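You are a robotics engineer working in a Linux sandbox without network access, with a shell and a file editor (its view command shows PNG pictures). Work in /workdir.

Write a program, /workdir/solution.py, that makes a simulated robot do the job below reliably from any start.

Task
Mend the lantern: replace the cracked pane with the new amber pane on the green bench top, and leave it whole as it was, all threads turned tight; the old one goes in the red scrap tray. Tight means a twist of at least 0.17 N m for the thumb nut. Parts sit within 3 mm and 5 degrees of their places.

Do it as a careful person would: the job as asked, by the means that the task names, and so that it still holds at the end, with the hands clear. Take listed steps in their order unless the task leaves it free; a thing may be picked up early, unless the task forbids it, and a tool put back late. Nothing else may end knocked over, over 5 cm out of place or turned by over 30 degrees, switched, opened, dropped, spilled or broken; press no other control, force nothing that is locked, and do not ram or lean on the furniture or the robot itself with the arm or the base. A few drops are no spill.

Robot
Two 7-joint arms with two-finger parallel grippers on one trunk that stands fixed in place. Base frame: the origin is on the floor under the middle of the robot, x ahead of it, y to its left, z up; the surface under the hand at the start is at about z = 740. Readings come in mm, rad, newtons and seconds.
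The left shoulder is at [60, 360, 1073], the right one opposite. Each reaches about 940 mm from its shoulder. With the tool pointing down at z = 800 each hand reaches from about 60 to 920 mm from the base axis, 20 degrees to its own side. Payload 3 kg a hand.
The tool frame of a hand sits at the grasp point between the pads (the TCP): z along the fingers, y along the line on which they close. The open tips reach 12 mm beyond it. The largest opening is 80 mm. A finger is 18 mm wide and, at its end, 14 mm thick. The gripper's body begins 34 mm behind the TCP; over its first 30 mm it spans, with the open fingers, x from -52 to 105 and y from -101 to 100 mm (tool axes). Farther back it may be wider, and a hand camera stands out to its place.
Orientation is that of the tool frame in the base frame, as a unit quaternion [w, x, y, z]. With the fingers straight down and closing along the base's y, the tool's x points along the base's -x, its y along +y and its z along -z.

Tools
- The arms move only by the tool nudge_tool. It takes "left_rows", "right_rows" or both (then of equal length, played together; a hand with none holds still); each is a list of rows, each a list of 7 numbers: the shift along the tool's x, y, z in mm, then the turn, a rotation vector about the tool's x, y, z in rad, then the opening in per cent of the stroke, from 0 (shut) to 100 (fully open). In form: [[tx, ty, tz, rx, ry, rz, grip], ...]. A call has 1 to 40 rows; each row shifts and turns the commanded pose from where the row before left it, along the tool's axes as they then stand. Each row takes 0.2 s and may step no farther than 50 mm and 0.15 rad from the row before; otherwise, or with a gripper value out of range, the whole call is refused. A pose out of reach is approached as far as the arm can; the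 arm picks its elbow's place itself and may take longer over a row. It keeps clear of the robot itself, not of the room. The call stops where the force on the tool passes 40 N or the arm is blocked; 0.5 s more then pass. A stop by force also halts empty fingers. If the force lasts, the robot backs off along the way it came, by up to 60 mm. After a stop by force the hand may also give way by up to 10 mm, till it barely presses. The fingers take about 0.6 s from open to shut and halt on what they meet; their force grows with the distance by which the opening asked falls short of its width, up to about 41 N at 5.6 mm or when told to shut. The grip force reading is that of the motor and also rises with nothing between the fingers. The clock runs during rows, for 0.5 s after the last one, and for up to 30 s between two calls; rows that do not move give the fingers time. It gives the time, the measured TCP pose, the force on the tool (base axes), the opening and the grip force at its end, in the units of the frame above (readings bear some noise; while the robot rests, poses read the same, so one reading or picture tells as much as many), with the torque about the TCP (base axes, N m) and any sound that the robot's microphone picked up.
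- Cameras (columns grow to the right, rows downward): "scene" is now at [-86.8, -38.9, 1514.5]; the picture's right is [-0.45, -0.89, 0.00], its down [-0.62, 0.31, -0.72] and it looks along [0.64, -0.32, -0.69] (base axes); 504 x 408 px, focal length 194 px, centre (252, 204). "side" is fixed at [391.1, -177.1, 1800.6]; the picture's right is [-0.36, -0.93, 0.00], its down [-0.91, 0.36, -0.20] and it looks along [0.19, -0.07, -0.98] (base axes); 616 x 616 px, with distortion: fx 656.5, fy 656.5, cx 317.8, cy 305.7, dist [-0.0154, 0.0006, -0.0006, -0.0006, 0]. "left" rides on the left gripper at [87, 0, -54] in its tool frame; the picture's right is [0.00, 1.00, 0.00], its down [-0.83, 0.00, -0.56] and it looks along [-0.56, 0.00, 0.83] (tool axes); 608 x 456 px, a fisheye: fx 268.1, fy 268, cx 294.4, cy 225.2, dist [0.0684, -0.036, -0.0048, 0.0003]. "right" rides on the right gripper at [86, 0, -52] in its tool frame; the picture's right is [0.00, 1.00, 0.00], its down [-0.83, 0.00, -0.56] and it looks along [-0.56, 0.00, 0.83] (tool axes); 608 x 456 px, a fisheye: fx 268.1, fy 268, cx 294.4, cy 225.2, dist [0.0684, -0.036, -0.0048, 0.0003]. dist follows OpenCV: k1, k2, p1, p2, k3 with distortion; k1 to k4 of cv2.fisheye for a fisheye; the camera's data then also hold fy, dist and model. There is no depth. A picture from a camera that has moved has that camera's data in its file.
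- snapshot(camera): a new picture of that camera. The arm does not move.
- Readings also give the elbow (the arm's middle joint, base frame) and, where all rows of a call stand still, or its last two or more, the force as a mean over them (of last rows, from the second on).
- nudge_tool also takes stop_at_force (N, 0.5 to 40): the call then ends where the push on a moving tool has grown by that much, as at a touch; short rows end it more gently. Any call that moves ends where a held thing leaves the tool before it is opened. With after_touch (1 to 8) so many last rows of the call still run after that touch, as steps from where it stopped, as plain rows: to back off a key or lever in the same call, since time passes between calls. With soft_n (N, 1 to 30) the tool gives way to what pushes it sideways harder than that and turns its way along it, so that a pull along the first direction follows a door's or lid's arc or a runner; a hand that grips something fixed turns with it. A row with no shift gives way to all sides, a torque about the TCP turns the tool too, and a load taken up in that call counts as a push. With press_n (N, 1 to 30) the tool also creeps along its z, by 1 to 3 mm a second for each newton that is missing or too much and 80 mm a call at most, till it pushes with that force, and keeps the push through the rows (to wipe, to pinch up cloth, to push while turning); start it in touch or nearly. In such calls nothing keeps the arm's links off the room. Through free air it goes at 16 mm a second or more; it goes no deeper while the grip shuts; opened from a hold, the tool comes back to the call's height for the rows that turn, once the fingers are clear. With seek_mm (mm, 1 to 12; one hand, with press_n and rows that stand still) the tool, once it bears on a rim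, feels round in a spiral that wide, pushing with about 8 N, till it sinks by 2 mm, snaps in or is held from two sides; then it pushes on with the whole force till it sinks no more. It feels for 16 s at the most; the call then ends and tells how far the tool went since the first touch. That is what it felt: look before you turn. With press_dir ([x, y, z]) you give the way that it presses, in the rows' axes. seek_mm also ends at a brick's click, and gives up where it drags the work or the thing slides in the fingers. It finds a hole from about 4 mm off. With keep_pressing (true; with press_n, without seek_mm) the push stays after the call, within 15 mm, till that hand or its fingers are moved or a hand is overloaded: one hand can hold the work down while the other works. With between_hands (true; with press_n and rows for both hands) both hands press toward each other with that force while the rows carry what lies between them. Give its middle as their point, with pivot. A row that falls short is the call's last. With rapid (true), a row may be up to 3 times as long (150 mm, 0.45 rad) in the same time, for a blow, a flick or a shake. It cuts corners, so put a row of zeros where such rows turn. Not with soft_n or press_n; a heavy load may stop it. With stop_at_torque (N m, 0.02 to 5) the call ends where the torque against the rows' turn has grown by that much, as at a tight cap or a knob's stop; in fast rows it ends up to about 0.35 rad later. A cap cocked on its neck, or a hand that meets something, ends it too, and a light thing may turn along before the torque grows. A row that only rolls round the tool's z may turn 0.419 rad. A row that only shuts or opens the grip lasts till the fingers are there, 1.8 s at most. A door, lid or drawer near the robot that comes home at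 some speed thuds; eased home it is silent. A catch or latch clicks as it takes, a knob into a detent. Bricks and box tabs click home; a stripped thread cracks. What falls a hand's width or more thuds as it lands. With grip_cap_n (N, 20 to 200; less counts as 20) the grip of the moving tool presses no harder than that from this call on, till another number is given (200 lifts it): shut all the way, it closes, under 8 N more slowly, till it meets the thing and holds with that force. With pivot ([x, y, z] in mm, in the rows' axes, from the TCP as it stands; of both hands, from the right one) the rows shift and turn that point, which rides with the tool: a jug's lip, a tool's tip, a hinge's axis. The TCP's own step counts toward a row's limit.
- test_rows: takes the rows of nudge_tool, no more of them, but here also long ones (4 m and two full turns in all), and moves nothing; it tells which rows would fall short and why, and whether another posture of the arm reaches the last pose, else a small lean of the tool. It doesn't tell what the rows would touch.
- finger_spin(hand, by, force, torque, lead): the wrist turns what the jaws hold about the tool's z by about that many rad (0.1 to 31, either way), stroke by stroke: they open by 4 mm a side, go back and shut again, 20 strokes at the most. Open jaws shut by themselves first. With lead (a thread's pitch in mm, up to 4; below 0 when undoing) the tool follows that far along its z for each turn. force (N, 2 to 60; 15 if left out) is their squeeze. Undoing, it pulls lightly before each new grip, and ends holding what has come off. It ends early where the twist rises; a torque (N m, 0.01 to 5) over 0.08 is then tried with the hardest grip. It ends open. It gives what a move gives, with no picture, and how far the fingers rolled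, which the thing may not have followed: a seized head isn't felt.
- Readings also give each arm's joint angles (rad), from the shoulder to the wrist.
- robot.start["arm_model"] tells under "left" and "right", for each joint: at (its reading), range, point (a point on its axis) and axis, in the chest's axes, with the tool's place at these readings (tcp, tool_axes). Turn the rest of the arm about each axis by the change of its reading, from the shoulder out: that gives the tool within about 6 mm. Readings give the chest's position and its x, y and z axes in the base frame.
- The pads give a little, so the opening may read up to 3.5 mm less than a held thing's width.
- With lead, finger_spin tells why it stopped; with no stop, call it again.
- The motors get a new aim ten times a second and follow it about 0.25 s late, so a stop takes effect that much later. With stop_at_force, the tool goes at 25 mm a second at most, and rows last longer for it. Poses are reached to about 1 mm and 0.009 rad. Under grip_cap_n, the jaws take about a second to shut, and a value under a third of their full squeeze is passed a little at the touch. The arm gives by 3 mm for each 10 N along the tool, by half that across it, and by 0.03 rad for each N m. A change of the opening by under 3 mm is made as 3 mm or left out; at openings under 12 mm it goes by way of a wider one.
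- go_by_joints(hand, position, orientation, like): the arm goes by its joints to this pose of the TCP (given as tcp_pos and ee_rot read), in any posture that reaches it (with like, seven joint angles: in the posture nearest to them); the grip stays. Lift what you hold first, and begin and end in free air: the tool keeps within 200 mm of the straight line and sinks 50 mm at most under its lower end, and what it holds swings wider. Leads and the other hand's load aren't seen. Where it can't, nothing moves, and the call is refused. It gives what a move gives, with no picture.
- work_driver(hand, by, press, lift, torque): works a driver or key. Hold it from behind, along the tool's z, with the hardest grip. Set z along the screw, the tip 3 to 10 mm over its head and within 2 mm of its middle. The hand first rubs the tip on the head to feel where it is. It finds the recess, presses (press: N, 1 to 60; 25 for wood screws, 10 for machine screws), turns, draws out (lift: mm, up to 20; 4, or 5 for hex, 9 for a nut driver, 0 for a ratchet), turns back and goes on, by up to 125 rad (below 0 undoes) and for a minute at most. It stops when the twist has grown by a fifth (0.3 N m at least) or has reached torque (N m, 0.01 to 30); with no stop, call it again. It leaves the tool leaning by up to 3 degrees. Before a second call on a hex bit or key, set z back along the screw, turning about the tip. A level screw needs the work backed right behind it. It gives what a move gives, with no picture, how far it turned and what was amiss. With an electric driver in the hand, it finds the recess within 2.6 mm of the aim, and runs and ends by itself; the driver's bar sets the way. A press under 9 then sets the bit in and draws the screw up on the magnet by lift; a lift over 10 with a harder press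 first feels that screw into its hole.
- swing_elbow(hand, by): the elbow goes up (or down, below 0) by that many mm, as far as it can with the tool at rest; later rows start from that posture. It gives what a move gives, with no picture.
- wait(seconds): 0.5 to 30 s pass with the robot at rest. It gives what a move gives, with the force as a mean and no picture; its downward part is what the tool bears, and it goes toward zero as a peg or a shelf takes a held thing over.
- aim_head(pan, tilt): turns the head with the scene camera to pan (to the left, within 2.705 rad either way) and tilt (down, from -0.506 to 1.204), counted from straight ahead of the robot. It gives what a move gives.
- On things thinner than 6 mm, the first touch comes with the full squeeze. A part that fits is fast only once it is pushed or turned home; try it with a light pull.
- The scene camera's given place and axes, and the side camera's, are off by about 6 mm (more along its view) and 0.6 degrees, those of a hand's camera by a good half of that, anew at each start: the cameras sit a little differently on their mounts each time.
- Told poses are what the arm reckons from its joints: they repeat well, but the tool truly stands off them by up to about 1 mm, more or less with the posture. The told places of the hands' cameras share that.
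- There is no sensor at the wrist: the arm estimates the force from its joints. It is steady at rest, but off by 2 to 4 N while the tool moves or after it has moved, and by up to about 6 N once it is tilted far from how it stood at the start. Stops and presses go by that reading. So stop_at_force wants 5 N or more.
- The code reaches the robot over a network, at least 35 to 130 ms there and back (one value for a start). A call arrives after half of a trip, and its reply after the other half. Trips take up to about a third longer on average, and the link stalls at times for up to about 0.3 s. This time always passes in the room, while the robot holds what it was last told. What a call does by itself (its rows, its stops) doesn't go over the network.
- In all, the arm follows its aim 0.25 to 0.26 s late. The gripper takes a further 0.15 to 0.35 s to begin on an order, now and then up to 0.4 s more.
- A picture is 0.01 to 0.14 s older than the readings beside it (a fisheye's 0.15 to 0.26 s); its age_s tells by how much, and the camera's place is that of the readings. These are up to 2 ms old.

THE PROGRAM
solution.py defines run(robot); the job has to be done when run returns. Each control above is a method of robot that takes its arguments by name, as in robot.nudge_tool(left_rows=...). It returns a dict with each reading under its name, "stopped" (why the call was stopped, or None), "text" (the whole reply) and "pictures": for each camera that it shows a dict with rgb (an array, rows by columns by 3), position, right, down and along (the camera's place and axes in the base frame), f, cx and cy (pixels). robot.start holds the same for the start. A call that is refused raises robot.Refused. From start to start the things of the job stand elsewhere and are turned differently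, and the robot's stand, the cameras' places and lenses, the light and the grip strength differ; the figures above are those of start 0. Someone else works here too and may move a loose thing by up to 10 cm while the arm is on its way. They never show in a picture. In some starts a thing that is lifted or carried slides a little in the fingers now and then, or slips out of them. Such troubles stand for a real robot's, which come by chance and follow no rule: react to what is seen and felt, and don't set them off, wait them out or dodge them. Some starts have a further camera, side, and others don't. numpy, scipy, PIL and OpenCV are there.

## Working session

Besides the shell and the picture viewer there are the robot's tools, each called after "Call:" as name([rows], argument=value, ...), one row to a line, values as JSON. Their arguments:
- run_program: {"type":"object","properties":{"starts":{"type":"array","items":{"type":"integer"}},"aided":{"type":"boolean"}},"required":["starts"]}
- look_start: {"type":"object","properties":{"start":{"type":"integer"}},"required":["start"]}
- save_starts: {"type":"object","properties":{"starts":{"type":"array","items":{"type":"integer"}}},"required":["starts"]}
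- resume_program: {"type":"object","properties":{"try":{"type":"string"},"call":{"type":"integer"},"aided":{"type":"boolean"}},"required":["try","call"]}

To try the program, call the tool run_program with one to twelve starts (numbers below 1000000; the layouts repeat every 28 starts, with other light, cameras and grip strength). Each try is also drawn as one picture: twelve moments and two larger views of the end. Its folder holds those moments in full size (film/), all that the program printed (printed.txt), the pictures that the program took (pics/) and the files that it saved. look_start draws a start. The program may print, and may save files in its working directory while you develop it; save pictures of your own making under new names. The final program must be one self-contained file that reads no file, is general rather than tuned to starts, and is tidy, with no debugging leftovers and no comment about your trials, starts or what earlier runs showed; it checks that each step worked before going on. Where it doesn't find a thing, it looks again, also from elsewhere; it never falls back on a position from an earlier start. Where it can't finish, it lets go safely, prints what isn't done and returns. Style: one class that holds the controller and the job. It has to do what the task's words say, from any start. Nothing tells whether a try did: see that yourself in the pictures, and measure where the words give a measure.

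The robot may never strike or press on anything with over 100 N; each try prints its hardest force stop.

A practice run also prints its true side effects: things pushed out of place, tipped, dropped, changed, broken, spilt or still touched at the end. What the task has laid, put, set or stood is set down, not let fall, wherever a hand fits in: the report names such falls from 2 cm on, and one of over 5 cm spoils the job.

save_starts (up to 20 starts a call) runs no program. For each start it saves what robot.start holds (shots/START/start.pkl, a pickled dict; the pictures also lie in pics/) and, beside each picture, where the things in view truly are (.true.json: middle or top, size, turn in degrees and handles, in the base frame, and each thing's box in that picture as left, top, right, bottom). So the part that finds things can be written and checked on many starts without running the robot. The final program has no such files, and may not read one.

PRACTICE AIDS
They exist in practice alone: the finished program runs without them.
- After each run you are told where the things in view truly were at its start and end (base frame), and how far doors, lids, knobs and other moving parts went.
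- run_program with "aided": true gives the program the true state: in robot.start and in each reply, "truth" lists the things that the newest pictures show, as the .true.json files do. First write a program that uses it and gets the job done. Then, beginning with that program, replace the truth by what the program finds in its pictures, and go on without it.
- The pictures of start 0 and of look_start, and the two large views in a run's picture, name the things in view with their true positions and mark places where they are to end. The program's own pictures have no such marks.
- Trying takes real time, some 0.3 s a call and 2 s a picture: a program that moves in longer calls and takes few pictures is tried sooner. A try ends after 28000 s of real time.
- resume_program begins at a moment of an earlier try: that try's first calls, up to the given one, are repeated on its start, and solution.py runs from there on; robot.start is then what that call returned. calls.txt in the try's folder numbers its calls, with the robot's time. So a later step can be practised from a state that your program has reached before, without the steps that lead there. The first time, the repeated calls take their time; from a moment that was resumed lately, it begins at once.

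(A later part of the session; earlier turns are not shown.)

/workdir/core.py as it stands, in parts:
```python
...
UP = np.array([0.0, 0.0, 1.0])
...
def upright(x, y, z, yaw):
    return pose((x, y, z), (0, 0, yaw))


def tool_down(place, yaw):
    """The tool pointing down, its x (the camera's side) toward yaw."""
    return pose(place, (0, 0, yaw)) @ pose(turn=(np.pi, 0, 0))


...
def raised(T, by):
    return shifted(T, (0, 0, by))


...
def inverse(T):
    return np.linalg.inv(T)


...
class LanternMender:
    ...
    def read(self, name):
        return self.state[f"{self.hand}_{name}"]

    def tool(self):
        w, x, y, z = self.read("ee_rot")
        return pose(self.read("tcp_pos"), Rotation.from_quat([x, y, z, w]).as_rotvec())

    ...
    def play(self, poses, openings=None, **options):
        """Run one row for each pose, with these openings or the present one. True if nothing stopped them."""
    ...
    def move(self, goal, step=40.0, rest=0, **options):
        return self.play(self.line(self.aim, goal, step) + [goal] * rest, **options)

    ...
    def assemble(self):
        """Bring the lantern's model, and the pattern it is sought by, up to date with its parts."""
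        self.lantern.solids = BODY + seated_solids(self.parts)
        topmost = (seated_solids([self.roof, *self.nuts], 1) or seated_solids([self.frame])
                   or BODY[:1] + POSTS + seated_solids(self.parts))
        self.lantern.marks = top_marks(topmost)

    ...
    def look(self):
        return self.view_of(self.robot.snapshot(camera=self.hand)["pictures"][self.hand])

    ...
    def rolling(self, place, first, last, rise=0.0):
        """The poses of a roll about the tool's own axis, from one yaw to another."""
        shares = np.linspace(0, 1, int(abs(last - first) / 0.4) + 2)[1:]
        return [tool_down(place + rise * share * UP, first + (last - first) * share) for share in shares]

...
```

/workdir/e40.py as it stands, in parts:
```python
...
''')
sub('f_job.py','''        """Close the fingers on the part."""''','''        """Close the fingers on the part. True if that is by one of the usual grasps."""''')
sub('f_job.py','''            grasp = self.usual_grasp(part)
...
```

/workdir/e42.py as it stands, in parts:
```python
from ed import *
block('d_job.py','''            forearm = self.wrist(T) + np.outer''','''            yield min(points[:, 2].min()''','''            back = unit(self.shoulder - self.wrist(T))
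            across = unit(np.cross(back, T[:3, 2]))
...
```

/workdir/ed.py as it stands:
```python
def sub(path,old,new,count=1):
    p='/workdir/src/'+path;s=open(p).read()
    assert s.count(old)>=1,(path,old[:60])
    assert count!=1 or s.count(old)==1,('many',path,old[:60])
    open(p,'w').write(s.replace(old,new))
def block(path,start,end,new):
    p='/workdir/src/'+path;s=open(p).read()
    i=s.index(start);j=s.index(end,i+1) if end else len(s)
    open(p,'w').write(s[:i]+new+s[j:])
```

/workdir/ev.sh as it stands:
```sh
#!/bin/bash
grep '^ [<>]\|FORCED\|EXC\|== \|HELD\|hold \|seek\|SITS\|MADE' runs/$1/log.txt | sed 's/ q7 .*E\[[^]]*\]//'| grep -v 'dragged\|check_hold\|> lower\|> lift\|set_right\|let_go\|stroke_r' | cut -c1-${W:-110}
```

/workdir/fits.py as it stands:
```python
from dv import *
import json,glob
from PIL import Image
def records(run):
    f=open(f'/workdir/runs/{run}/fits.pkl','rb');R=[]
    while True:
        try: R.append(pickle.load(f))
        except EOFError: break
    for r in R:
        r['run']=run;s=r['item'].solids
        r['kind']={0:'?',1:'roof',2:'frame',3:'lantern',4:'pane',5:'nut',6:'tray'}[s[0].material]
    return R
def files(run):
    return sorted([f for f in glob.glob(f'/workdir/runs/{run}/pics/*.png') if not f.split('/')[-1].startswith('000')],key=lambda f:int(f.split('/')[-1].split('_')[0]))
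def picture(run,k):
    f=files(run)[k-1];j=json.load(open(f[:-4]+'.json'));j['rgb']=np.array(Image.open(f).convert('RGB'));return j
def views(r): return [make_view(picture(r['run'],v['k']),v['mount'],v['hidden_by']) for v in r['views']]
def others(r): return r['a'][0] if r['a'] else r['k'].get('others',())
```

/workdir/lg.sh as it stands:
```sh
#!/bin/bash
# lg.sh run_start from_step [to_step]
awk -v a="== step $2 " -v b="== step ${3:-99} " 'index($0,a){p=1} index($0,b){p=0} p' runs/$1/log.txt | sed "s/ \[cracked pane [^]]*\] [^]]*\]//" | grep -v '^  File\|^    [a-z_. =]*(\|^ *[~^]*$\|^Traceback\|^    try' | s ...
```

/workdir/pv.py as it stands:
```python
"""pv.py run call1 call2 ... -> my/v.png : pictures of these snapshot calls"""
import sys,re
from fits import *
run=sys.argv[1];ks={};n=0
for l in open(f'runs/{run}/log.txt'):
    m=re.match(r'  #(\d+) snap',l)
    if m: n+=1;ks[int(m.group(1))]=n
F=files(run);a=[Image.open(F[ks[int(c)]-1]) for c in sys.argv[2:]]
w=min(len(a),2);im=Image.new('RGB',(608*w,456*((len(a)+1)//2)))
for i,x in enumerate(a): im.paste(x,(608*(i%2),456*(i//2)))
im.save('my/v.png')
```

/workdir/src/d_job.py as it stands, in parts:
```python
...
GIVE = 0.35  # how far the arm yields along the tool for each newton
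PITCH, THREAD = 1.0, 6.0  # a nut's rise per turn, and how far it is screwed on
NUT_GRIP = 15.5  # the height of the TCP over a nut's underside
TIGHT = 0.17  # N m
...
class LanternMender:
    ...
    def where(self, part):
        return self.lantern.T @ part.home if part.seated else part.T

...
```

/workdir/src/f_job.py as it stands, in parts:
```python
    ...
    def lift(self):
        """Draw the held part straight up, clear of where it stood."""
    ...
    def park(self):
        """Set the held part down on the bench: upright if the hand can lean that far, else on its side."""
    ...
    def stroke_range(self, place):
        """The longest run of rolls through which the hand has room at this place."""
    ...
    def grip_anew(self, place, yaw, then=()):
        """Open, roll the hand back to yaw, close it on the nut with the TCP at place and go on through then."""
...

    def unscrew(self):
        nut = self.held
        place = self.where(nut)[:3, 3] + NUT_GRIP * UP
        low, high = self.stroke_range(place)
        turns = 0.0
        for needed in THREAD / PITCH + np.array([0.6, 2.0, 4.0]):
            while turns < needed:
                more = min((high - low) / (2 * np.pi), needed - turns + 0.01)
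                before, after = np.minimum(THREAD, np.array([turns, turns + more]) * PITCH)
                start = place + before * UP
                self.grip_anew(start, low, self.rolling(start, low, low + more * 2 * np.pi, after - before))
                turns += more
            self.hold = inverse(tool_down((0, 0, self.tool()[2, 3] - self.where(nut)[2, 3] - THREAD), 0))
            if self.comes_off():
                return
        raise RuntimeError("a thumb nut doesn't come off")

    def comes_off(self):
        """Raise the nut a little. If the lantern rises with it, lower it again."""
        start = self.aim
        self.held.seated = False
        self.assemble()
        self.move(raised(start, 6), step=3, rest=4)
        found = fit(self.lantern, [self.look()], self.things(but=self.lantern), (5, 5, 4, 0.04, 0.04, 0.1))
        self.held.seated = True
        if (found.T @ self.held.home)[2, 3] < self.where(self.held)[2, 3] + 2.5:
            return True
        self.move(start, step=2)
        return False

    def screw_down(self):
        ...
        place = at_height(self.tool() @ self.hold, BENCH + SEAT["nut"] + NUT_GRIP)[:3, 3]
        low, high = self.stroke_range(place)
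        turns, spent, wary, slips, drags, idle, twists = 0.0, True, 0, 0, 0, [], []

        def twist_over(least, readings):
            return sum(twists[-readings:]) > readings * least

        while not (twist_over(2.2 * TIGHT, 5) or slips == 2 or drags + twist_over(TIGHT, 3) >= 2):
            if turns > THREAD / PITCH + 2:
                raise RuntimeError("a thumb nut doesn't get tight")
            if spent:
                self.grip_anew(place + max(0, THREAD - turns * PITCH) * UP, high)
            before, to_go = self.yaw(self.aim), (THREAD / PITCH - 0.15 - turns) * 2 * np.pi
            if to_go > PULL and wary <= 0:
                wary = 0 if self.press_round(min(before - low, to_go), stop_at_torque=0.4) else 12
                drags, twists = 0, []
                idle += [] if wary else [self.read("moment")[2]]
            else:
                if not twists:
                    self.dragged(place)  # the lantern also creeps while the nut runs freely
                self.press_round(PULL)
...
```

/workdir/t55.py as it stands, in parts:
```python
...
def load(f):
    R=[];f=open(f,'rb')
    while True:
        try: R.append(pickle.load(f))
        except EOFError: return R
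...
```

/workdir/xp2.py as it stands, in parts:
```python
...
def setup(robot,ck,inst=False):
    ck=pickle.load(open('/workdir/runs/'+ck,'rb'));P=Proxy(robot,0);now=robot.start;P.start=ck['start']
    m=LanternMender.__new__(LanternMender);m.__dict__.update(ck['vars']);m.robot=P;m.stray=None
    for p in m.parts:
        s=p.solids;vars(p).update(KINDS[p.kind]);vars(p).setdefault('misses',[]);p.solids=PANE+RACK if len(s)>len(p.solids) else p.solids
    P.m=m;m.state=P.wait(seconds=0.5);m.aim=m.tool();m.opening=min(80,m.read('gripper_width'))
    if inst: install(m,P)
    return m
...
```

```bash
cd /workdir && W=200 ./lg.sh 088_start307 2 | sed -E 's/ Q\[[^]]*\] E\[[^]]*\]//; s/hardest press.*stops so far: [0-9]*//' | sed -n 65,100p; W=200 ./lg.sh 088_start307 1 2 | grep -v snap| sed -E 's/ Q\[[^]]*\] E\[[^]]*\]//' | sed -n 1,70p | cut -c1-130; python pv.py 088_start307 93 116 132
```

```text
 > set_right a thumb nut
 > take a thumb nut
    awkward tip0.00 lean0.04 cam0.00 G[ 0.  -0.  14.5] stretch432 cpu0.3
  #139 [360] 21  p[561.1, -240.2, 933.6] F[2.2, 0.5, 1.6] Mz0.12 w35.9 q7 -0.639
  #140 [361] 3  p[559.9, -240.5, 905.9] F[1.0, 0.6, 1.1] Mz0.09 w35.9 q7 -0.595
  #141 [362] 2  p[561.0, -240.8, 906.1] F[0.6, 0.6, 1.5] Mz0.07 w35.9 q7 -0.595
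  #142 [364] 6 SF p[559.8, -240.1, 880.1] F[1.0, 0.0, 2.3] Mz0.27 w35.9 q7 -0.557
  #143 [365] 1  p[560.0, -240.2, 880.2] F[1.5, -0.4, 2.2] Mz0.29 w24.6 q7 -0.557
 < take False
 > lift
  #144 [368] 8  p[559.9, -240.1, 937.6] F[-0.4, 1.8, -6.7] Mz0.11 w24.8 q7 -0.616
 > park
  #145 [372] 12  p[440.7, -243.6, 876.5] F[0.1, -0.5, 2.4] Mz0.13 w23.5 q7 -0.585 stops so far: 1, the hardest at 52 N row 7: the force on th
EXC RuntimeError('the arm met something on its way') take_off set_right park set_down travel follow
 > give_up
 > park
  #146 [374] 7  p[442.5, -242.8, 877.4] F[1.8, 0.8, -1.8] Mz0.07 w23.5 q7 -0.581 stops so far: 2, the hardest at 52 N row 2: the force on the 
 > seat
  #147 [378] 11  p[520.0, -235.0, 935.5] F[0.6, 0.9, -4.2] Mz0.02 w22.9 q7 -0.098 stops so far: 2, the hardest at 52 N
    HELD off [0.84 0.92 6.08] tilt 27 0
  #148 snap [white lantern [486.0, -232.0, 843.0] 142.0 tilt27] [amber pane [529.0, -262.0, 845.0] yaw-122.0 tilt27] [lantern frame [468.0, -240.0, 878.0] yaw142.0 tilt27] [lantern roof [455.0, -245.0
 > check_hold 
    fit nut 1v share 0.14 n10 (519.4,-235.3,920.7 -28.8 tilt0.4) moved[-0.72 -0.4  -0.17] err[-1.56 -1.31 -6.25] -28.8 tilt27
    hold [-0.18  0.   14.58] [0.0, 0.0, -2.283]
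    fit white lantern 1v share 0.05 n32 (588.6,-205.9,740.0 160.9) moved[ 0.98 -1.36  0.  ] err[102.59  26.14 -36.  ] 18.9 tilt27
    search black 0.49@485,-187,740/160 0.41@493,-262,740/131 0.29@538,-227,740/125
    fit white lantern 1v share 0.11 n59 (484.0,-186.6,740.0 158.4) moved[-1.08  0.43  0.  ] err[ -1.96  45.43 -36.  ] 16.4 tilt27
    fit white lantern 1v share 0.20 n41 (493.7,-261.6,740.0 127.6) moved[1.07 0.42 0.  ] err[  7.68 -29.58 -36.  ] -14.4 tilt27
 > find the lantern 
  #149 [381] 10  p[559.7, -212.9, 1038.5] F[-1.0, -0.5, -8.8] Mz0.16 w22.9 q7 -0.017 stops so far: 2, the hardest at 52 N
    HELD off [1.12 0.85 6.08] tilt 28 0
  #150 snap [white lantern [529.0, -218.0, 945.0] 145.0 tilt28] [amber pane [574.0, -245.0, 951.0] yaw-118.0 tilt28] [lantern frame [511.0, -224.0, 980.0] yaw145.0 tilt28] [lantern roof [497.0, -228.0
  #151 [385] 14  p[574.3, -178.2, 1039.2] F[0.0, -0.2, -7.7] Mz0.19 w22.9 q7 1.466 stops so far: 2, the hardest at 52 N
    HELD off [ 0.62 -0.64  6.38] tilt 28 0
  #152 snap [white lantern [563.0, -149.0, 945.0] 66.0 tilt28] [amber pane [544.0, -198.0, 952.0] yaw163.0 tilt28] [lantern frame [553.0, -132.0, 980.0] yaw66.0 tilt28] [lantern roof [547.0, -118.0, 1
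  #153 [391] 27  p[594.2, -233.0, 1040.4] F[1.3, -1.1, -9.6] Mz0.11 w22.9 q7 -1.525 stops so far: 2, the hardest at 52 N
== step 1 take off the first nut call 29 t 50 real 84 cpu 17
 > take a thumb nut
  #30 [64] 14  p[654.3, -175.2, 933.0] F[1.3, -1.3, 0.1] Mz0.15 w35.9 q7 0.002
    fit white lantern 1v share 0.81 n156 (586.6,-203.8,740.0 158.1) moved[-0.22 -0.3   0.  ] err[ 0.65 -0.77  0.  ] 0.1
  #32 [66] 4  p[654.0, -174.8, 901.3] F[1.7, -0.4, 1.7] Mz0.25 w35.9 q7 0.009
  #33 [68] 6 SF p[654.3, -174.9, 875.9] F[1.2, 1.3, -0.3] Mz0.18 w35.9 q7 0.017
  #34 [69] 1  p[654.2, -174.5, 875.8] F[1.1, 1.8, -0.4] Mz0.15 w24.4 q7 0.017
 < take True
 > unscrew
 > stroke_range 
 < stroke_range [np.float64(2.1935977770135318), np.float64(4.043597777013526)]
  #35 [72] 7  p[654.9, -175.3, 877.8] F[0.5, -1.0, -1.6] Mz0.12 w36.3 q7 1.23
  #36 [74] 7  p[653.9, -174.3, 875.9] F[0.7, 1.8, 0.9] Mz0.17 w23.9 q7 -0.478
  #37 [77] 8  p[654.4, -175.1, 878.1] F[0.2, 0.7, 0.3] Mz0.26 w35.9 q7 1.225
  #38 [79] 7  p[653.7, -174.1, 876.3] F[0.6, -0.2, 1.0] Mz0.25 w24.4 q7 -0.489
  #39 [82] 8  p[654.0, -174.9, 878.1] F[-0.3, -0.4, 2.6] Mz0.23 w36.3 q7 1.223
  #40 [84] 7  p[653.9, -173.9, 876.2] F[2.4, 5.7, 0.5] Mz0.19 w23.7 q7 -0.494
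  #41 [87] 8  p[654.5, -174.1, 878.4] F[-0.8, 0.2, 1.9] Mz0.22 w35.7 q7 1.218
  #42 [89] 7  p[653.7, -174.3, 876.9] F[3.0, 2.7, 1.4] Mz0.33 w24.1 q7 -0.492
  #43 [92] 8  p[654.4, -175.5, 879.2] F[-0.5, 1.9, -0.1] Mz0.16 w36.1 q7 1.213
  #44 [95] 7  p[653.8, -174.0, 876.8] F[0.2, 1.5, 0.1] Mz0.1 w24.4 q7 -0.485
  #45 [98] 8  p[654.0, -174.5, 878.9] F[0.9, 0.5, 1.0] Mz0.19 w36.3 q7 1.218
  #46 [101] 7  p[654.5, -174.4, 878.1] F[2.1, 3.7, 1.0] Mz0.14 w23.5 q7 -0.489
  #47 [104] 8  p[654.8, -175.6, 879.9] F[0.5, -0.5, 0.1] Mz0.12 w35.5 q7 1.22
  #48 [106] 7  p[654.0, -174.6, 877.7] F[0.6, -3.1, 0.3] Mz0.23 w24.4 q7 -0.496
  #49 [109] 8  p[653.6, -174.6, 879.5] F[0.5, 2.0, -0.9] Mz0.17 w36.3 q7 1.218
  #50 [111] 7  p[654.7, -173.9, 877.9] F[2.7, 2.7, 0.9] Mz0.2 w24.1 q7 -0.499
  #51 [114] 8  p[653.7, -174.3, 880.2] F[0.0, -0.3, 1.0] Mz0.11 w36.1 q7 1.213
  #52 [116] 7  p[655.0, -174.2, 878.5] F[3.0, 3.4, -2.3] Mz0.08 w23.5 q7 -0.487
  #53 [119] 8  p[655.3, -175.2, 880.5] F[-0.1, 1.1, 0.0] Mz0.3 w36.5 q7 1.227
  #54 [121] 7  p[653.7, -175.3, 878.2] F[0.0, 0.3, 0.8] Mz0.12 w24.6 q7 -0.49
  #55 [124] 8  p[654.3, -175.1, 880.4] F[0.9, 1.2, -1.2] Mz0.25 w36.5 q7 1.222
  #56 [126] 7  p[654.0, -174.7, 878.6] F[0.1, 0.3, 0.2] Mz0.22 w23.7 q7 -0.49
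  #57 [129] 8  p[653.8, -174.6, 880.9] F[-2.7, 0.7, -0.2] Mz0.27 w35.7 q7 1.218
  #58 [131] 7  p[654.1, -174.8, 879.1] F[-1.5, 0.3, 0.6] Mz0.29 w23.9 q7 -0.496
  #59 [134] 8  p[654.4, -175.4, 880.6] F[-0.7, 1.2, -1.8] Mz0.16 w35.9 q7 1.225
  #60 [136] 7  p[654.1, -174.6, 880.3] F[-0.4, 0.4, -1.0] Mz0.12 w24.4 q7 -0.485
  #61 [139] 8  p[654.3, -174.5, 882.0] F[0.5, 0.9, -0.3] Mz0.08 w36.3 q7 1.23
  #62 [141] 7  p[654.5, -174.6, 880.1] F[-1.0, 0.6, 0.7] Mz0.3 w23.7 q7 -0.483
  #63 [143] 8  p[654.3, -174.8, 882.2] F[-0.1, 1.2, -0.3] Mz0.07 w35.7 q7 1.22
  #64 [146] 7  p[653.6, -175.2, 879.4] F[0.5, 1.5, 1.5] Mz0.29 w23.9 q7 -0.483
  #65 [148] 8  p[654.0, -175.1, 882.4] F[1.8, -1.4, 1.3] Mz0.13 w35.9 q7 1.232
  #66 [152] 7  p[653.9, -174.5, 879.4] F[0.1, 1.1, 0.0] Mz0.43 w24.6 q7 -0.489
  #67 [155] 8  p[654.2, -174.7, 882.0] F[1.1, -0.5, 0.4] Mz0.33 w36.5 q7 1.227
  #68 [157] 7  p[654.3, -174.6, 880.3] F[0.8, 0.3, 0.4] Mz0.08 w23.3 q7 -0.475
  #69 [160] 8  p[654.1, -174.8, 882.9] F[-0.1, 1.1, -0.8] Mz0.13 w36.3 q7 1.239
  #70 [162] 7  p[654.1, -174.1, 880.3] F[2.6, 3.9, 0.4] Mz0.19 w24.1 q7 -0.476
  #71 [165] 8  p[654.8, -175.4, 882.6] F[-0.1, 1.4, 0.8] Mz0.17 w36.1 q7 1.234
  #72 [167] 7  p[653.7, -174.7, 881.3] F[1.4, -1.3, 0.7] Mz0.08 w24.4 q7 -0.489
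  #73 [170] 8  p[654.0, -174.1, 883.6] F[-0.4, -0.2, -0.2] Mz0.18 w36.3 q7 1.237
  #74 [172] 7  p[654.2, -174.5, 881.5] F[-1.9, 4.2, 0.8] Mz0.22 w23.3 q7 -0.478
  #75 [175] 8  p[654.4, -174.7, 883.7] F[1.1, 0.7, 0.1] Mz0.2 w36.3 q7 1.232
  #76 [178] 7  p[654.0, -174.8, 881.7] F[1.3, -0.6, 0.5] Mz0.19 w24.4 q7 -0.473
  #77 [180] 8  p[654.2, -176.2, 882.7] F[-0.6, 0.4, 0.1] Mz0.11 w36.3 q7 1.239
  #78 [182] 7  p[654.0, -174.7, 881.6] F[-0.9, -1.7, 0.5] Mz0.21 w23.9 q7 -0.475
  #79 [185] 8  p[654.9, -174.2, 884.2] F[0.1, 0.9, -0.5] Mz0.16 w35.9 q7 1.239
  #80 [187] 5  p[654.0, -174.9, 881.3] F[1.6, 0.8, 0.6] Mz0.25 w23.9 q7 0.469
 > comes_off
  #81 [189] 7  p[654.1, -175.0, 886.7] F[-0.2, -0.3, -0.5] Mz0.03 w23.9 q7 0.471
    fit white lantern 1v share 0.94 n64 (587.9,-204.7,740.0 158.8 tilt0.1) moved[ 1.21 -0.91 -0.02] err[ 0.81 -0.55 -0.02] -0.2
 < comes_off True
 > lift
  #83 [192] 7  p[653.4, -175.2, 936.9] F[-0.6, -0.4, -0.3] Mz0.04 w23.9 q7 0.454
 > park
  #84 [197] 17  p[449.7, -181.2, 785.1] F[0.7, 2.0, -0.1] Mz0.22 w23.9 q7 0.941
 > check_hold 
    fit nut 1v share 0.56 n43 (449.9,-181.2,770.0 158.1 tilt0.2) moved[0.21 0.07 0.2 ] err[ 0.92 -0.14 -0.  ] -28.9 tilt1
    hold [-0.17  0.15 15.1 ] [0.0, -0.0, -0.0]
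  #86 [199] 5 SF p[451.0, -179.8, 763.1] F[0.6, 1.2, -0.2] Mz0.26 w23.9 q7 0.969
  #87 [201] 7 SF p[450.8, -180.4, 755.3] F[-0.2, 1.5, -0.1] Mz0.19 w23.7 q7 0.974 row 6: force
```

View /workdir/my/v.png

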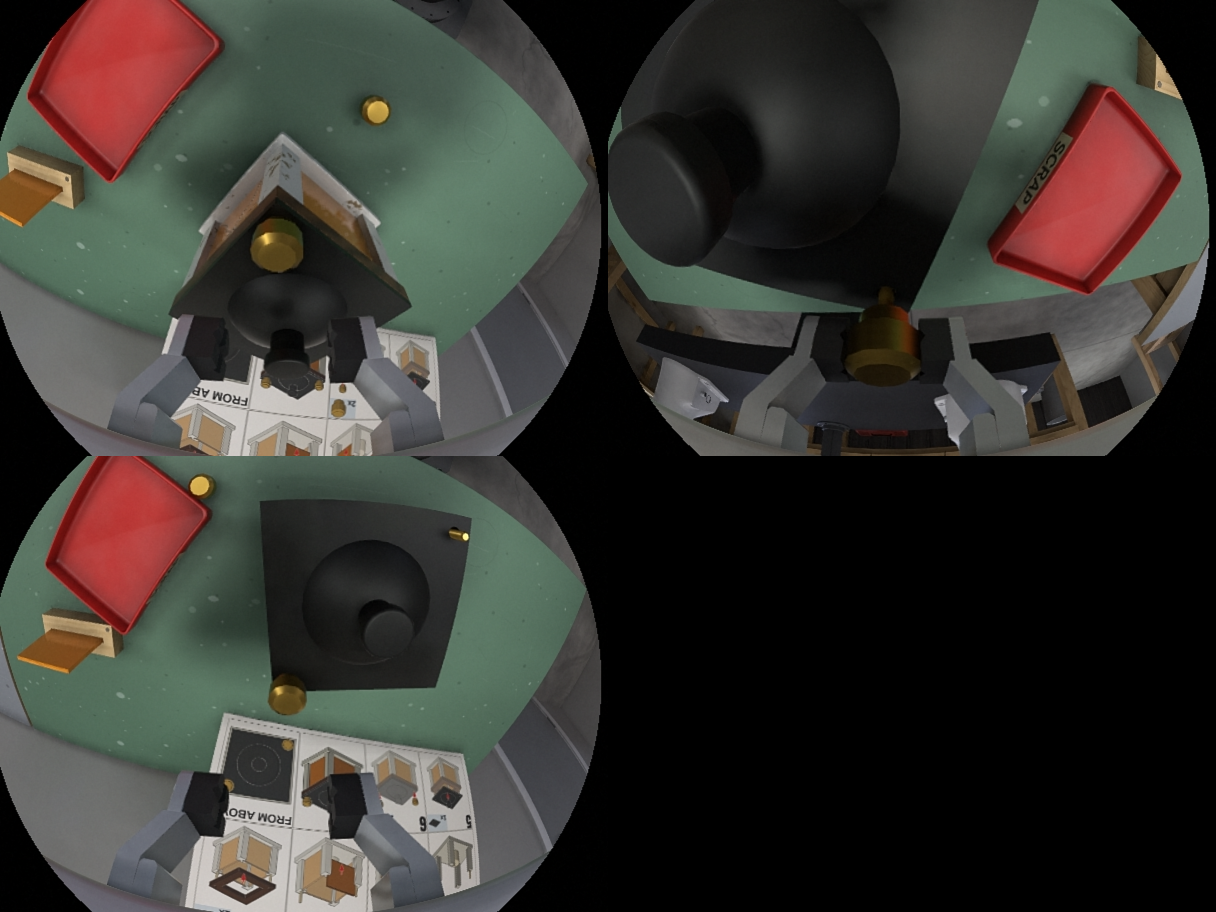

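```bash
cd /workdir && grep -c 'comes_off True' runs/*/log.txt | awk -F: '{s+=$2} END{print s" true"}'; grep -l 'comes_off False' runs/*/log.txt; cat xp2.py; ls runs/088_start307/
```

```text
493 true
runs/088_start307/log.txt
import sys,pickle;sys.path.insert(0,'/workdir')
import harness,core
from harness import *
def setup(robot,ck,inst=False):
    ck=pickle.load(open('/workdir/runs/'+ck,'rb'));P=Proxy(robot,0);now=robot.start;P.start=ck['start']
    m=LanternMender.__new__(LanternMender);m.__dict__.update(ck['vars']);m.robot=P;m.stray=None
    for p in m.parts:
        s=p.solids;vars(p).update(KINDS[p.kind]);vars(p).setdefault('misses',[]);p.solids=PANE+RACK if len(s)>len(p.solids) else p.solids
    P.m=m;m.state=P.wait(seconds=0.5);m.aim=m.tool();m.opening=min(80,m.read('gripper_width'))
    if inst: install(m,P)
    return m
def loose(m,kind='pane'):
    v=m.look()
    return [(t['centre'],t['yaw'],t['tilt'],t['size']) for t in m.robot.truth if kind in t['name'] and 'centre' in t and not (kind=='pane' and t['centre'][2]==795 and t['tilt']==0)]
calls.txt
ck0.pkl
ck1.pkl
ck2.pkl
film
film.png
fits.pkl
log.txt
pics
printed.txt
see.pkl
solution.py
```

```bash
cd /workdir && cat > solution.py <<'EOF'
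import sys;sys.path.insert(0,"/workdir")
from xp2 import *
def run(robot):
    m=setup(robot,'088_start307/ck2.pkl');m.opening=0
    def tr():
        m.look();print(m.tool()[:3,3],m.read('moment'),m.read('contact_force'),[(t['name'][-4:],t['centre'],t['yaw'],t['tilt']) for t in m.robot.truth if t['name'] in('white lantern','thumb nut')])
    tr()
    for k in range(4):
        y=m.yaw(m.aim);m.play(m.rolling(m.aim[:3,3],y,y+0.08));tr()
    for k in range(8):
        y=m.yaw(m.aim);m.play(m.rolling(m.aim[:3,3],y,y-0.15));tr()
    m.move(raised(m.aim,6),step=3,rest=4);tr()
EOF
```

```text
(no output)
```

Call:
resume_program(try="088_start307", call=117, aided=true)

```text
start 307: the program ran to its end; ended at 306 s after 28 calls; force stops 0; side effects: ln nut1 is still touched; picture: runs/089_start307/film.png
truly, at the start (base frame, mm): white lantern middle [586.0, -203.0, 807.0], turned -22.0 degrees; amber pane middle [538.0, -184.0, 795.0], turned 68.0 degrees; amber pane middle [620.0, -505.0, 791.0], turned -90.0 degrees; lantern frame middle [586.0, -203.0, 847.0], turned -22.0 degrees; lantern roof middle [586.0, -203.0, 878.0], turned -22.0 degrees; thumb nut middle [518.0, -232.0, 871.0], turned -22.0 degrees; thumb nut middle [654.0, -174.0, 871.0], turned -22.0 degrees; cracked pane middle [566.0, -251.0, 795.0], turned -22.0 degrees; red scrap tray top [484.0, -415.0, 744.0], turned 152.0 degrees; red scrap tray middle [484.0, -415.0, 752.0], turned 152.0 degrees; leaflet middle [784.0, -89.0, 885.0], turned -92.0 degrees
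truly, at the end (base frame, mm): white lantern middle [579.0, -193.0, 809.0], turned -10.0 degrees; amber pane middle [529.0, -183.0, 798.0], turned 80.0 degrees; amber pane middle [620.0, -505.0, 791.0], turned -90.0 degrees; lantern frame middle [581.0, -192.0, 849.0], turned -10.0 degrees; lantern roof middle [581.0, -192.0, 880.0], turned -10.0 degrees; thumb nut middle [520.0, -234.0, 880.0], turned 141.0 degrees; thumb nut middle [450.0, -180.0, 751.0], turned -174.0 degrees; cracked pane middle [570.0, -244.0, 798.0], turned -10.0 degrees; red scrap tray top [484.0, -415.0, 744.0], turned 152.0 degrees; red scrap tray middle [484.0, -415.0, 752.0], turned 152.0 degrees; leaflet middle [784.0, -89.0, 885.0], turned -92.0 degrees
, -0.09, -0.02] [-0.6, 2.2, 0.2] [('tern', [587.0, -203.0, 807.0], -20.0, 0), (' nut', [520.0, -234.0, 877.0], -161.0, 0), (' nut', [450.0, -180.0, 751.0], -174.0, 0)]
[ 520.6 -234.7  881.6] [-0.21, 0.09, 0.04] [0.1, -1.3, 1.0] [('tern', [586.0, -201.0, 807.0], -18.0, 0), (' nut', [521.0, -234.0, 877.0], -158.0, 0), (' nut', [450.0, -180.0, 751.0], -174.0, 0)]
[ 520.3 -234.1  881.6] [-0.22, 0.03, -0.01] [-1.6, 1.6, 0.7] [('tern', [584.0, -197.0, 807.0], -15.0, 0), (' nut', [520.0, -234.0, 877.0], -155.0, 0), (' nut', [450.0, -180.0, 751.0], -174.0, 0)]
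[ 520.4 -234.6  881.6] [-0.27, 0.06, 0.04] [-1.2, 0.9, 1.2] [('tern', [581.0, -192.0, 807.0], -10.0, 0), (' nut', [521.0, -234.0, 877.0], -151.0, 0), (' nut', [450.0, -180.0, 751.0], -174.0, 0)]
[ 520.4 -234.5  881.6] [-0.19, 0.2, 0.29] [0.7, 0.2, 1.5] [('tern', [581.0, -192.0, 807.0], -10.0, 0), (' nut', [521.0, -234.0, 877.0], -159.0, 0), (' nut', [450.0, -180.0, 751.0], -174.0, 0)]
[ 520.4 -234.5  881.5] [-0.22, 0.24, 0.19] [0.1, 1.5, 1.4] [('tern', [581.0, -192.0, 807.0], -10.0, 0), (' nut', [521.0, -234.0, 877.0], -168.0, 0), (' nut', [450.0, -180.0, 751.0], -174.0, 0)]
[ 520.4 -234.5  881.5] [-0.33, 0.33, 0.17] [1.0, 0.9, -0.1] [('tern', [581.0, -192.0, 807.0], -10.0, 0), (' nut', [521.0, -234.0, 877.0], -176.0, 0), (' nut', [450.0, -180.0, 751.0], -174.0, 0)]
[ 520.4 -234.4  881.5] [-0.14, 0.13, 0.26] [-0.2, 1.1, 0.0] [('tern', [581.0, -192.0, 807.0], -10.0, 0), (' nut', [521.0, -234.0, 877.0], 175.0, 0), (' nut', [450.0, -180.0, 751.0], -174.0, 0)]
[ 520.4 -234.4  881.5] [-0.19, 0.07, 0.19] [-0.3, -0.6, 1.4] [('tern', [581.0, -192.0, 807.0], -10.0, 0), (' nut', [521.0, -234.0, 877.0], 167.0, 0), (' nut', [450.0, -180.0, 751.0], -174.0, 0)]
[ 520.4 -234.4  881.5] [-0.03, 0.12, 0.12] [-0.6, 0.1, 1.3] [('tern', [581.0, -192.0, 807.0], -10.0, 0), (' nut', [521.0, -234.0, 877.0], 158.0, 0), (' nut', [450.0, -180.0, 751.0], -174.0, 0)]
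[ 520.5 -234.3  881.4] [0.15, 0.19, 0.1] [0.3, -0.9, 1.7] [('tern', [581.0, -192.0, 807.0], -10.0, 0), (' nut', [521.0, -234.0, 877.0], 149.0, 0), (' nut', [450.0, -180.0, 751.0], -174.0, 0)]
[ 520.5 -234.3  881.4] [-0.13, 0.07, 0.12] [-0.5, 1.1, 1.5] [('tern', [581.0, -192.0, 807.0], -10.0, 0), (' nut', [521.0, -234.0, 877.0], 141.0, 0), (' nut', [450.0, -180.0, 751.0], -174.0, 0)]
[ 520.  -234.   885.3] [-0.18, 0.37, -0.01] [0.9, 0.5, -6.0] [('tern', [579.0, -193.0, 809.0], -10.0, 1), (' nut', [520.0, -234.0, 880.0], 141.0, 1), (' nut', [450.0, -180.0, 751.0], -174.0, 0)]
```

```bash
cd /workdir && cat > solution.py <<'EOF'
import sys;sys.path.insert(0,"/workdir")
from xp2 import *
def run(robot):
    m=setup(robot,'088_start307/ck2.pkl');m.opening=0
    def tr(s=''):
        m.look();print(s,m.tool()[2,3],m.read('contact_force')[2],[(t['centre'],t['yaw'],t['tilt']) for t in m.robot.truth if t['name'] in('white lantern','thumb nut')][:2])
    tr()
    y=m.yaw(m.aim);p=m.aim[:3,3].copy()
    m.play(m.rolling(p,y,y-4.0,-0.64));tr('in')
    for k in range(1,12):
        m.play([tool_down(p+(-0.64+0.064*k)*UP,y-4+0.4*k)]);tr(k)
    m.move(raised(m.aim,6),step=3,rest=4);tr('pull')
EOF
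```

```text
(no output)
```

Call:
resume_program(try="088_start307", call=117, aided=true)

```text
start 307: the program ran to its end; ended at 309 s after 28 calls; force stops 0; side effects: ln nut1 is still touched; picture: runs/090_start307/film.png
truly, at the start (base frame, mm): white lantern middle [586.0, -203.0, 807.0], turned -22.0 degrees; amber pane middle [538.0, -184.0, 795.0], turned 68.0 degrees; amber pane middle [620.0, -505.0, 791.0], turned -90.0 degrees; lantern frame middle [586.0, -203.0, 847.0], turned -22.0 degrees; lantern roof middle [586.0, -203.0, 878.0], turned -22.0 degrees; thumb nut middle [518.0, -232.0, 871.0], turned -22.0 degrees; thumb nut middle [654.0, -174.0, 871.0], turned -22.0 degrees; cracked pane middle [566.0, -251.0, 795.0], turned -22.0 degrees; red scrap tray top [484.0, -415.0, 744.0], turned 152.0 degrees; red scrap tray middle [484.0, -415.0, 752.0], turned 152.0 degrees; leaflet middle [784.0, -89.0, 885.0], turned -92.0 degrees
truly, at the end (base frame, mm): white lantern middle [587.0, -203.0, 807.0], turned -20.0 degrees; amber pane middle [605.0, -155.0, 795.0], turned -20.0 degrees; amber pane middle [539.0, -185.0, 795.0], turned 70.0 degrees; amber pane middle [620.0, -505.0, 791.0], turned -90.0 degrees; lantern frame middle [588.0, -203.0, 847.0], turned -20.0 degrees; lantern roof middle [588.0, -203.0, 878.0], turned -20.0 degrees; thumb nut middle [520.0, -234.0, 883.0], turned -140.0 degrees; thumb nut middle [450.0, -180.0, 751.0], turned -174.0 degrees; red scrap tray top [484.0, -415.0, 744.0], turned 152.0 degrees; red scrap tray middle [484.0, -415.0, 752.0], turned 152.0 degrees; leaflet middle [784.0, -89.0, 885.0], turned -92.0 degrees
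 881.6 -0.4 [([587.0, -203.0, 807.0], -20.0, 0), ([520.0, -234.0, 877.0], -163.0, 0)]
in 881.1 3.9 [([587.0, -203.0, 807.0], -20.0, 0), ([520.0, -234.0, 876.0], -32.0, 0)]
1 881.1 4.8 [([587.0, -203.0, 807.0], -20.0, 0), ([520.0, -234.0, 876.0], -9.0, 0)]
2 881.2 4.5 [([587.0, -203.0, 807.0], -20.0, 0), ([520.0, -234.0, 876.0], 14.0, 0)]
3 881.2 3.1 [([587.0, -203.0, 807.0], -20.0, 0), ([520.0, -234.0, 876.0], 37.0, 0)]
4 881.3 2.5 [([587.0, -203.0, 807.0], -20.0, 0), ([520.0, -234.0, 877.0], 60.0, 0)]
5 881.3 4.0 [([587.0, -203.0, 807.0], -20.0, 0), ([520.0, -234.0, 877.0], 84.0, 0)]
6 881.4 1.7 [([587.0, -203.0, 807.0], -20.0, 0), ([520.0, -234.0, 877.0], 106.0, 0)]
7 881.5 1.4 [([587.0, -203.0, 807.0], -20.0, 0), ([520.0, -234.0, 877.0], 128.0, 0)]
8 881.5 1.3 [([587.0, -203.0, 807.0], -20.0, 0), ([520.0, -234.0, 877.0], 151.0, 0)]
9 881.6 1.5 [([587.0, -203.0, 807.0], -20.0, 0), ([520.0, -234.0, 877.0], 174.0, 0)]
10 881.6 0.8 [([587.0, -203.0, 807.0], -20.0, 0), ([520.0, -234.0, 877.0], -163.0, 0)]
11 881.6 2.4 [([587.0, -203.0, 807.0], -20.0, 0), ([520.0, -234.0, 877.0], -140.0, 0)]
pull 887.6 -0.5 [([587.0, -203.0, 807.0], -20.0, 0), ([520.0, -234.0, 883.0], -140.0, 0)]
```

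```bash
cd /workdir && cat > e43.py <<'EOF'
from ed import *
block('f_job.py','    def unscrew(','    def comes_off(','''    def run_nut(self, first, last):
        """Turn the held nut, stroke by stroke, from the first number of turns off its seat to the last."""
        place = self.where(self.held)[:3, 3] + NUT_GRIP * UP
        low, high = self.stroke_range(place)
        yaw = low if last > first else high
        turns = np.linspace(first, last, int(abs(last - first) * 2 * np.pi / (high - low)) + 2)
        heights = np.minimum(THREAD, turns * PITCH)
        for more, height, rise in zip(np.diff(turns), heights, np.diff(heights)):
            start = place + height * UP
            self.grip_anew(start, yaw, self.rolling(start, yaw, yaw + more * 2 * np.pi, rise))

    def unscrew(self):
        """Run the held nut up its stud. If it hangs on at the top, run it in a little and out again."""
        turns = 0.0
        for _ in range(4):
            self.run_nut(turns, TURNS + 0.6)
            self.hold = inverse(tool_down((0, 0, self.tool()[2, 3] - self.where(self.held)[2, 3] - THREAD), 0))
            if self.comes_off():
                return
            turns = TURNS - 0.7
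            self.run_nut(TURNS, turns)
        raise RuntimeError("a thumb nut doesn't come off")

''')
sub('d_job.py','''PITCH, THREAD = 1.0, 6.0  # a nut's rise per turn, and how far it is screwed on
''','''PITCH, TURNS = 1.0, 6.0  # a nut's rise per turn, and by how many turns it is screwed on
THREAD = PITCH * TURNS
''')
sub('f_job.py','if turns > THREAD / PITCH + 2:','if turns > TURNS + 2:')
sub('f_job.py','(THREAD / PITCH - 0.15 - turns)','(TURNS - 0.15 - turns)')
EOF
python e43.py && ./build.sh && cat > solution.py <<'EOF'
import sys;sys.path.insert(0,"/workdir")
from xp2 import *
def run(robot):
    m=setup(robot,'088_start307/ck2.pkl',True);m.opening=0;m.held=m.nuts[1];m.hold=inverse(tool_down((0,0,15.5),0))
    m.lantern.T=upright(587.6,-204.5,740,np.radians(158.9))
    f=m.run_nut;n=[0]
    def rn(a,b):
        n[0]+=1
        if n[0]>1: f(a,b)
    m.run_nut=rn
    m.unscrew();m.lift();m.park()
EOF
```

```text
(no output)
```

Call:
resume_program(try="088_start307", call=117, aided=true)

```text
start 307: the program ran to its end; ended at 313 s after 12 calls; force stops 0; side effects: none; picture: runs/091_start307/film.png
truly, at the start (base frame, mm): white lantern middle [586.0, -203.0, 807.0], turned -22.0 degrees; amber pane middle [538.0, -184.0, 795.0], turned 68.0 degrees; amber pane middle [620.0, -505.0, 791.0], turned -90.0 degrees; lantern frame middle [586.0, -203.0, 847.0], turned -22.0 degrees; lantern roof middle [586.0, -203.0, 878.0], turned -22.0 degrees; thumb nut middle [518.0, -232.0, 871.0], turned -22.0 degrees; thumb nut middle [654.0, -174.0, 871.0], turned -22.0 degrees; cracked pane middle [566.0, -251.0, 795.0], turned -22.0 degrees; red scrap tray top [484.0, -415.0, 744.0], turned 152.0 degrees; red scrap tray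 middle [484.0, -415.0, 752.0], turned 152.0 degrees; leaflet middle [784.0, -89.0, 885.0], turned -92.0 degrees
truly, at the end (base frame, mm): white lantern middle [586.0, -204.0, 807.0], turned -20.0 degrees; amber pane middle [605.0, -155.0, 795.0], turned -20.0 degrees; amber pane middle [538.0, -185.0, 795.0], turned 70.0 degrees; amber pane middle [620.0, -505.0, 791.0], turned -90.0 degrees; lantern frame middle [587.0, -203.0, 847.0], turned -20.0 degrees; lantern roof middle [587.0, -203.0, 878.0], turned -20.0 degrees; thumb nut middle [434.0, -243.0, 751.0], turned 71.0 degrees; thumb nut middle [450.0, -180.0, 751.0], turned -174.0 degrees; cracked pane middle [569.0, -252.0, 795.0], turned -20.0 degrees; red scrap tray top [484.0, -415.0, 744.0], turned 152.0 degrees; red scrap tray middle [484.0, -415.0, 752.0], turned 152.0 degrees; leaflet middle [784.0, -89.0, 885.0], turned -92.0 degrees
```

```bash
cd /workdir && cat runs/091_start307/log.txt | sed -E 's/ Q\[[^]]*\] E\[[^]]*\]//' | cut -c1-150 | head -32; for s in 298 299 300 301 302 303 304 305 306 308 309; do echo $s $(./ev.sh 088_start$s | grep -E 'EXC|find|False|fetch.*fetch|unwind|regrasp' | grep -v 'has_tipped\|== step' | cut -c1-60 | tr '\n' ';'); done; grep -h 'stops so far' runs/088_start302/log.txt | head -1 | cut -c1-400
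```

```text
  #1 [292] wait {'seconds': 0.5} p[520.2, -234.4, 881.6] F[-0.7, 1.7, -0.4] Mz0.15 w23.3 q7 -2.702
 > unscrew
 > comes_off
  #2 [294] 7  p[519.9, -234.1, 887.3] F[-0.4, 1.9, -0.7] Mz0.03 w23.3 q7 -2.714
    HELD off [ 0.1   0.1  -5.23] tilt 0 0
  #3 snap
    fit white lantern 1v share 0.75 n65 (589.1,-203.4,740.7 yaw159.5 tilt0.3) moved[1.46 1.1  0.65] err[3.18 0.26 0.65] -0.5 tilt0
 < comes_off True
 > lift
  #4 [297] 6  p[520.1, -234.3, 932.6] F[-0.2, 0.7, 0.4] Mz-0.03 w23.3 q7 -2.789
 > park
  #5 [304] 24  p[435.3, -243.3, 780.0] F[-0.2, 0.1, 0.5] Mz0.23 w23.3 q7 -0.133
    HELD off [-0.3   0.3  -5.93] tilt 0 0
  #6 snap
 > check_hold 
    fit nut 1v share 0.06 n5 (435.0,-243.7,769.8 yaw-130.8 tilt0.3) moved[-0.33 -0.43 -0.11] err[-0.03 -0.73  5.81] -21.8 tilt0
    hold [-0.18 -0.22 15.94] [0.0, 0.0, -0.0]
  #7 [306] 4 {'stop_at_force': 6} p[434.8, -242.9, 764.1] F[-0.3, 0.7, 0.0] Mz0.31 w23.3 q7 -0.068
  #8 [308] 7 {'stop_at_force': 6} p[435.1, -243.1, 755.9] F[1.0, -0.5, 0.2] Mz0.27 w23.3 q7 -0.042 row 7: force
  #9 [310] 3 {'stop_at_force': 6} p[434.5, -243.0, 755.9] F[0.7, -1.0, 0.3] Mz0.19 w23.3 q7 -0.042 row 3: force
 > let_go
  #10 [311] 2  p[434.5, -243.1, 755.9] F[0.6, -0.9, 0.2] Mz0.16 w36.3 q7 -0.045
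  #11 [313] 6  p[434.2, -243.2, 790.4] F[-0.3, -0.4, 0.4] Mz0.28 w36.3 q7 -0.175
  #12 snap
    fit nut 1v share 0.91 n80 (434.5,-243.9,740.0 yaw-130.8 tilt0.3) moved[-0.27 -0.87  0.  ] err[ 0.51 -0.9  -0.04] -21.8 tilt0
298 < take False; > regrasp;
299 < take False; > regrasp;EXC Astray("the new pane doesn't sit in its place") put_on l; > find the new pane ;
300 EXC Astray('a thumb nut slipped out of the fingers') put_on ; > find a thumb nut ;
301
302 > unwind;
303 > unwind;
304 < take False; > regrasp;
305
306 < take False; > regrasp;
308
309 > find the scrap tray ; > unwind;
  #59 [150] 7 {'stop_at_force': 6} p[431.9, -327.5, 756.3] F[-0.7, 0.9, 0.8] Mz0.1 w24.2 q7 -1.215 Q[-0.1, 0.35, 0.08, 2.73, -0.41, 0.06] E[246, -371, 1342] stops so far: 1, the hardest at 40 N row 7: the force on the tool passed its limit at 40 N (the readings are from after the stop)
```

```bash
cd /workdir && grep -n "THREAD\b.*=\|TURNS.*=\|^THREAD" core.py | head; python - <<'EOF'
import pickle,sys
sys.path.insert(0,'/workdir')
import core
v=pickle.load(open('/workdir/runs/088_start307/ck2.pkl','rb'))['vars']
print(core.THREAD,[ (n.seated,n.home[:3,3]) for n in v['nuts']])
EOF
grep -n "def unscrew" -A14 core.py; head -c 600 runs/091_start307/calls.txt | tail -c 100; tail -14 runs/091_start307/calls.txt
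```

```text
608:PITCH, TURNS = 1.0, 6.0  # a nut's rise per turn, and by how many turns it is screwed on
609:THREAD = PITCH * TURNS
1455:        home = raised(part.home, THREAD if part.kind == "nut" else 0)
6.0 [(False, array([-52., -52., 120.])), (False, array([ 52.,  52., 120.]))]
1572:    def unscrew(self):
1573-        """Run the held nut up its stud. If it hangs on at the top, run it in a little and out again."""
1574-        turns = 0.0
1575-        for _ in range(4):
1576-            self.run_nut(turns, TURNS + 0.6)
1577-            self.hold = inverse(tool_down((0, 0, self.tool()[2, 3] - self.where(self.held)[2, 3] - THREAD), 0))
1578-            if self.comes_off():
1579-                return
1580-            turns = TURNS - 0.7
1581-            self.run_nut(TURNS, turns)
1582-        raise RuntimeError("a thumb nut doesn't come off")
1583-
1584-    def comes_off(self):
1585-        """Raise the nut a little. If the lantern rises with it, lower it again."""
1586-        start = self.aim
_tool
27 47.2 s snapshot
28 50.1 s nudge_tool
29 50.2 s snapshot
30 64.3 s nudge_tool
31 64.5 s snap116 289.7 s snapshot
117 291.2 s nudge_tool
118 292.4 s wait
119 294.4 s nudge_tool
120 294.5 s snapshot
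121 296.7 s nudge_tool
122 304.4 s nudge_tool
123 304.5 s snapshot
124 306.3 s nudge_tool
125 308.3 s nudge_tool
126 309.7 s nudge_tool
127 311.1 s nudge_tool
128 313.0 s nudge_tool
129 313.1 s snapshot
```

```bash
cd /workdir && cat > solution.py <<'EOF'
import sys;sys.path.insert(0,"/workdir")
from xp2 import *
def run(robot):
    m=setup(robot,'088_start307/ck2.pkl',True);m.opening=0;m.held=m.nuts[1];m.held.seated=True;m.held.fallen=False;m.assemble();m.hold=inverse(tool_down((0,0,15.5),0))
    m.lantern.T=upright(587.6,-204.5,740,np.radians(158.9))
    f=m.run_nut;n=[0];c=m.comes_off
    def rn(a,b):
        n[0]+=1
        if n[0]>1: f(a,b)
    m.run_nut=rn;m.comes_off=lambda: n[0]>1 and c()
    m.unscrew();m.lift();m.park()
EOF
```

```text
(no output)
```

Call:
resume_program(try="088_start307", call=117, aided=true)

```text
start 307: the program ran to its end; ended at 331 s after 18 calls; force stops 0; side effects: none; picture: runs/092_start307/film.png
truly, at the start (base frame, mm): white lantern middle [586.0, -203.0, 807.0], turned -22.0 degrees; amber pane middle [538.0, -184.0, 795.0], turned 68.0 degrees; amber pane middle [620.0, -505.0, 791.0], turned -90.0 degrees; lantern frame middle [586.0, -203.0, 847.0], turned -22.0 degrees; lantern roof middle [586.0, -203.0, 878.0], turned -22.0 degrees; thumb nut middle [518.0, -232.0, 871.0], turned -22.0 degrees; thumb nut middle [654.0, -174.0, 871.0], turned -22.0 degrees; cracked pane middle [566.0, -251.0, 795.0], turned -22.0 degrees; red scrap tray top [484.0, -415.0, 744.0], turned 152.0 degrees; red scrap tray middle [484.0, -415.0, 752.0], turned 152.0 degrees; leaflet middle [784.0, -89.0, 885.0], turned -92.0 degrees
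truly, at the end (base frame, mm): white lantern middle [587.0, -203.0, 807.0], turned -21.0 degrees; amber pane middle [605.0, -154.0, 795.0], turned -21.0 degrees; amber pane middle [539.0, -184.0, 795.0], turned 69.0 degrees; amber pane middle [620.0, -505.0, 791.0], turned -90.0 degrees; lantern frame middle [588.0, -203.0, 847.0], turned -20.0 degrees; lantern roof middle [588.0, -203.0, 878.0], turned -20.0 degrees; thumb nut middle [435.0, -243.0, 751.0], turned -58.0 degrees; thumb nut middle [450.0, -180.0, 751.0], turned -174.0 degrees; cracked pane middle [569.0, -251.0, 795.0], turned -21.0 degrees; red scrap tray top [484.0, -415.0, 744.0], turned 152.0 degrees; red scrap tray middle [484.0, -415.0, 752.0], turned 152.0 degrees; leaflet middle [784.0, -89.0, 885.0], turned -92.0 degrees
```

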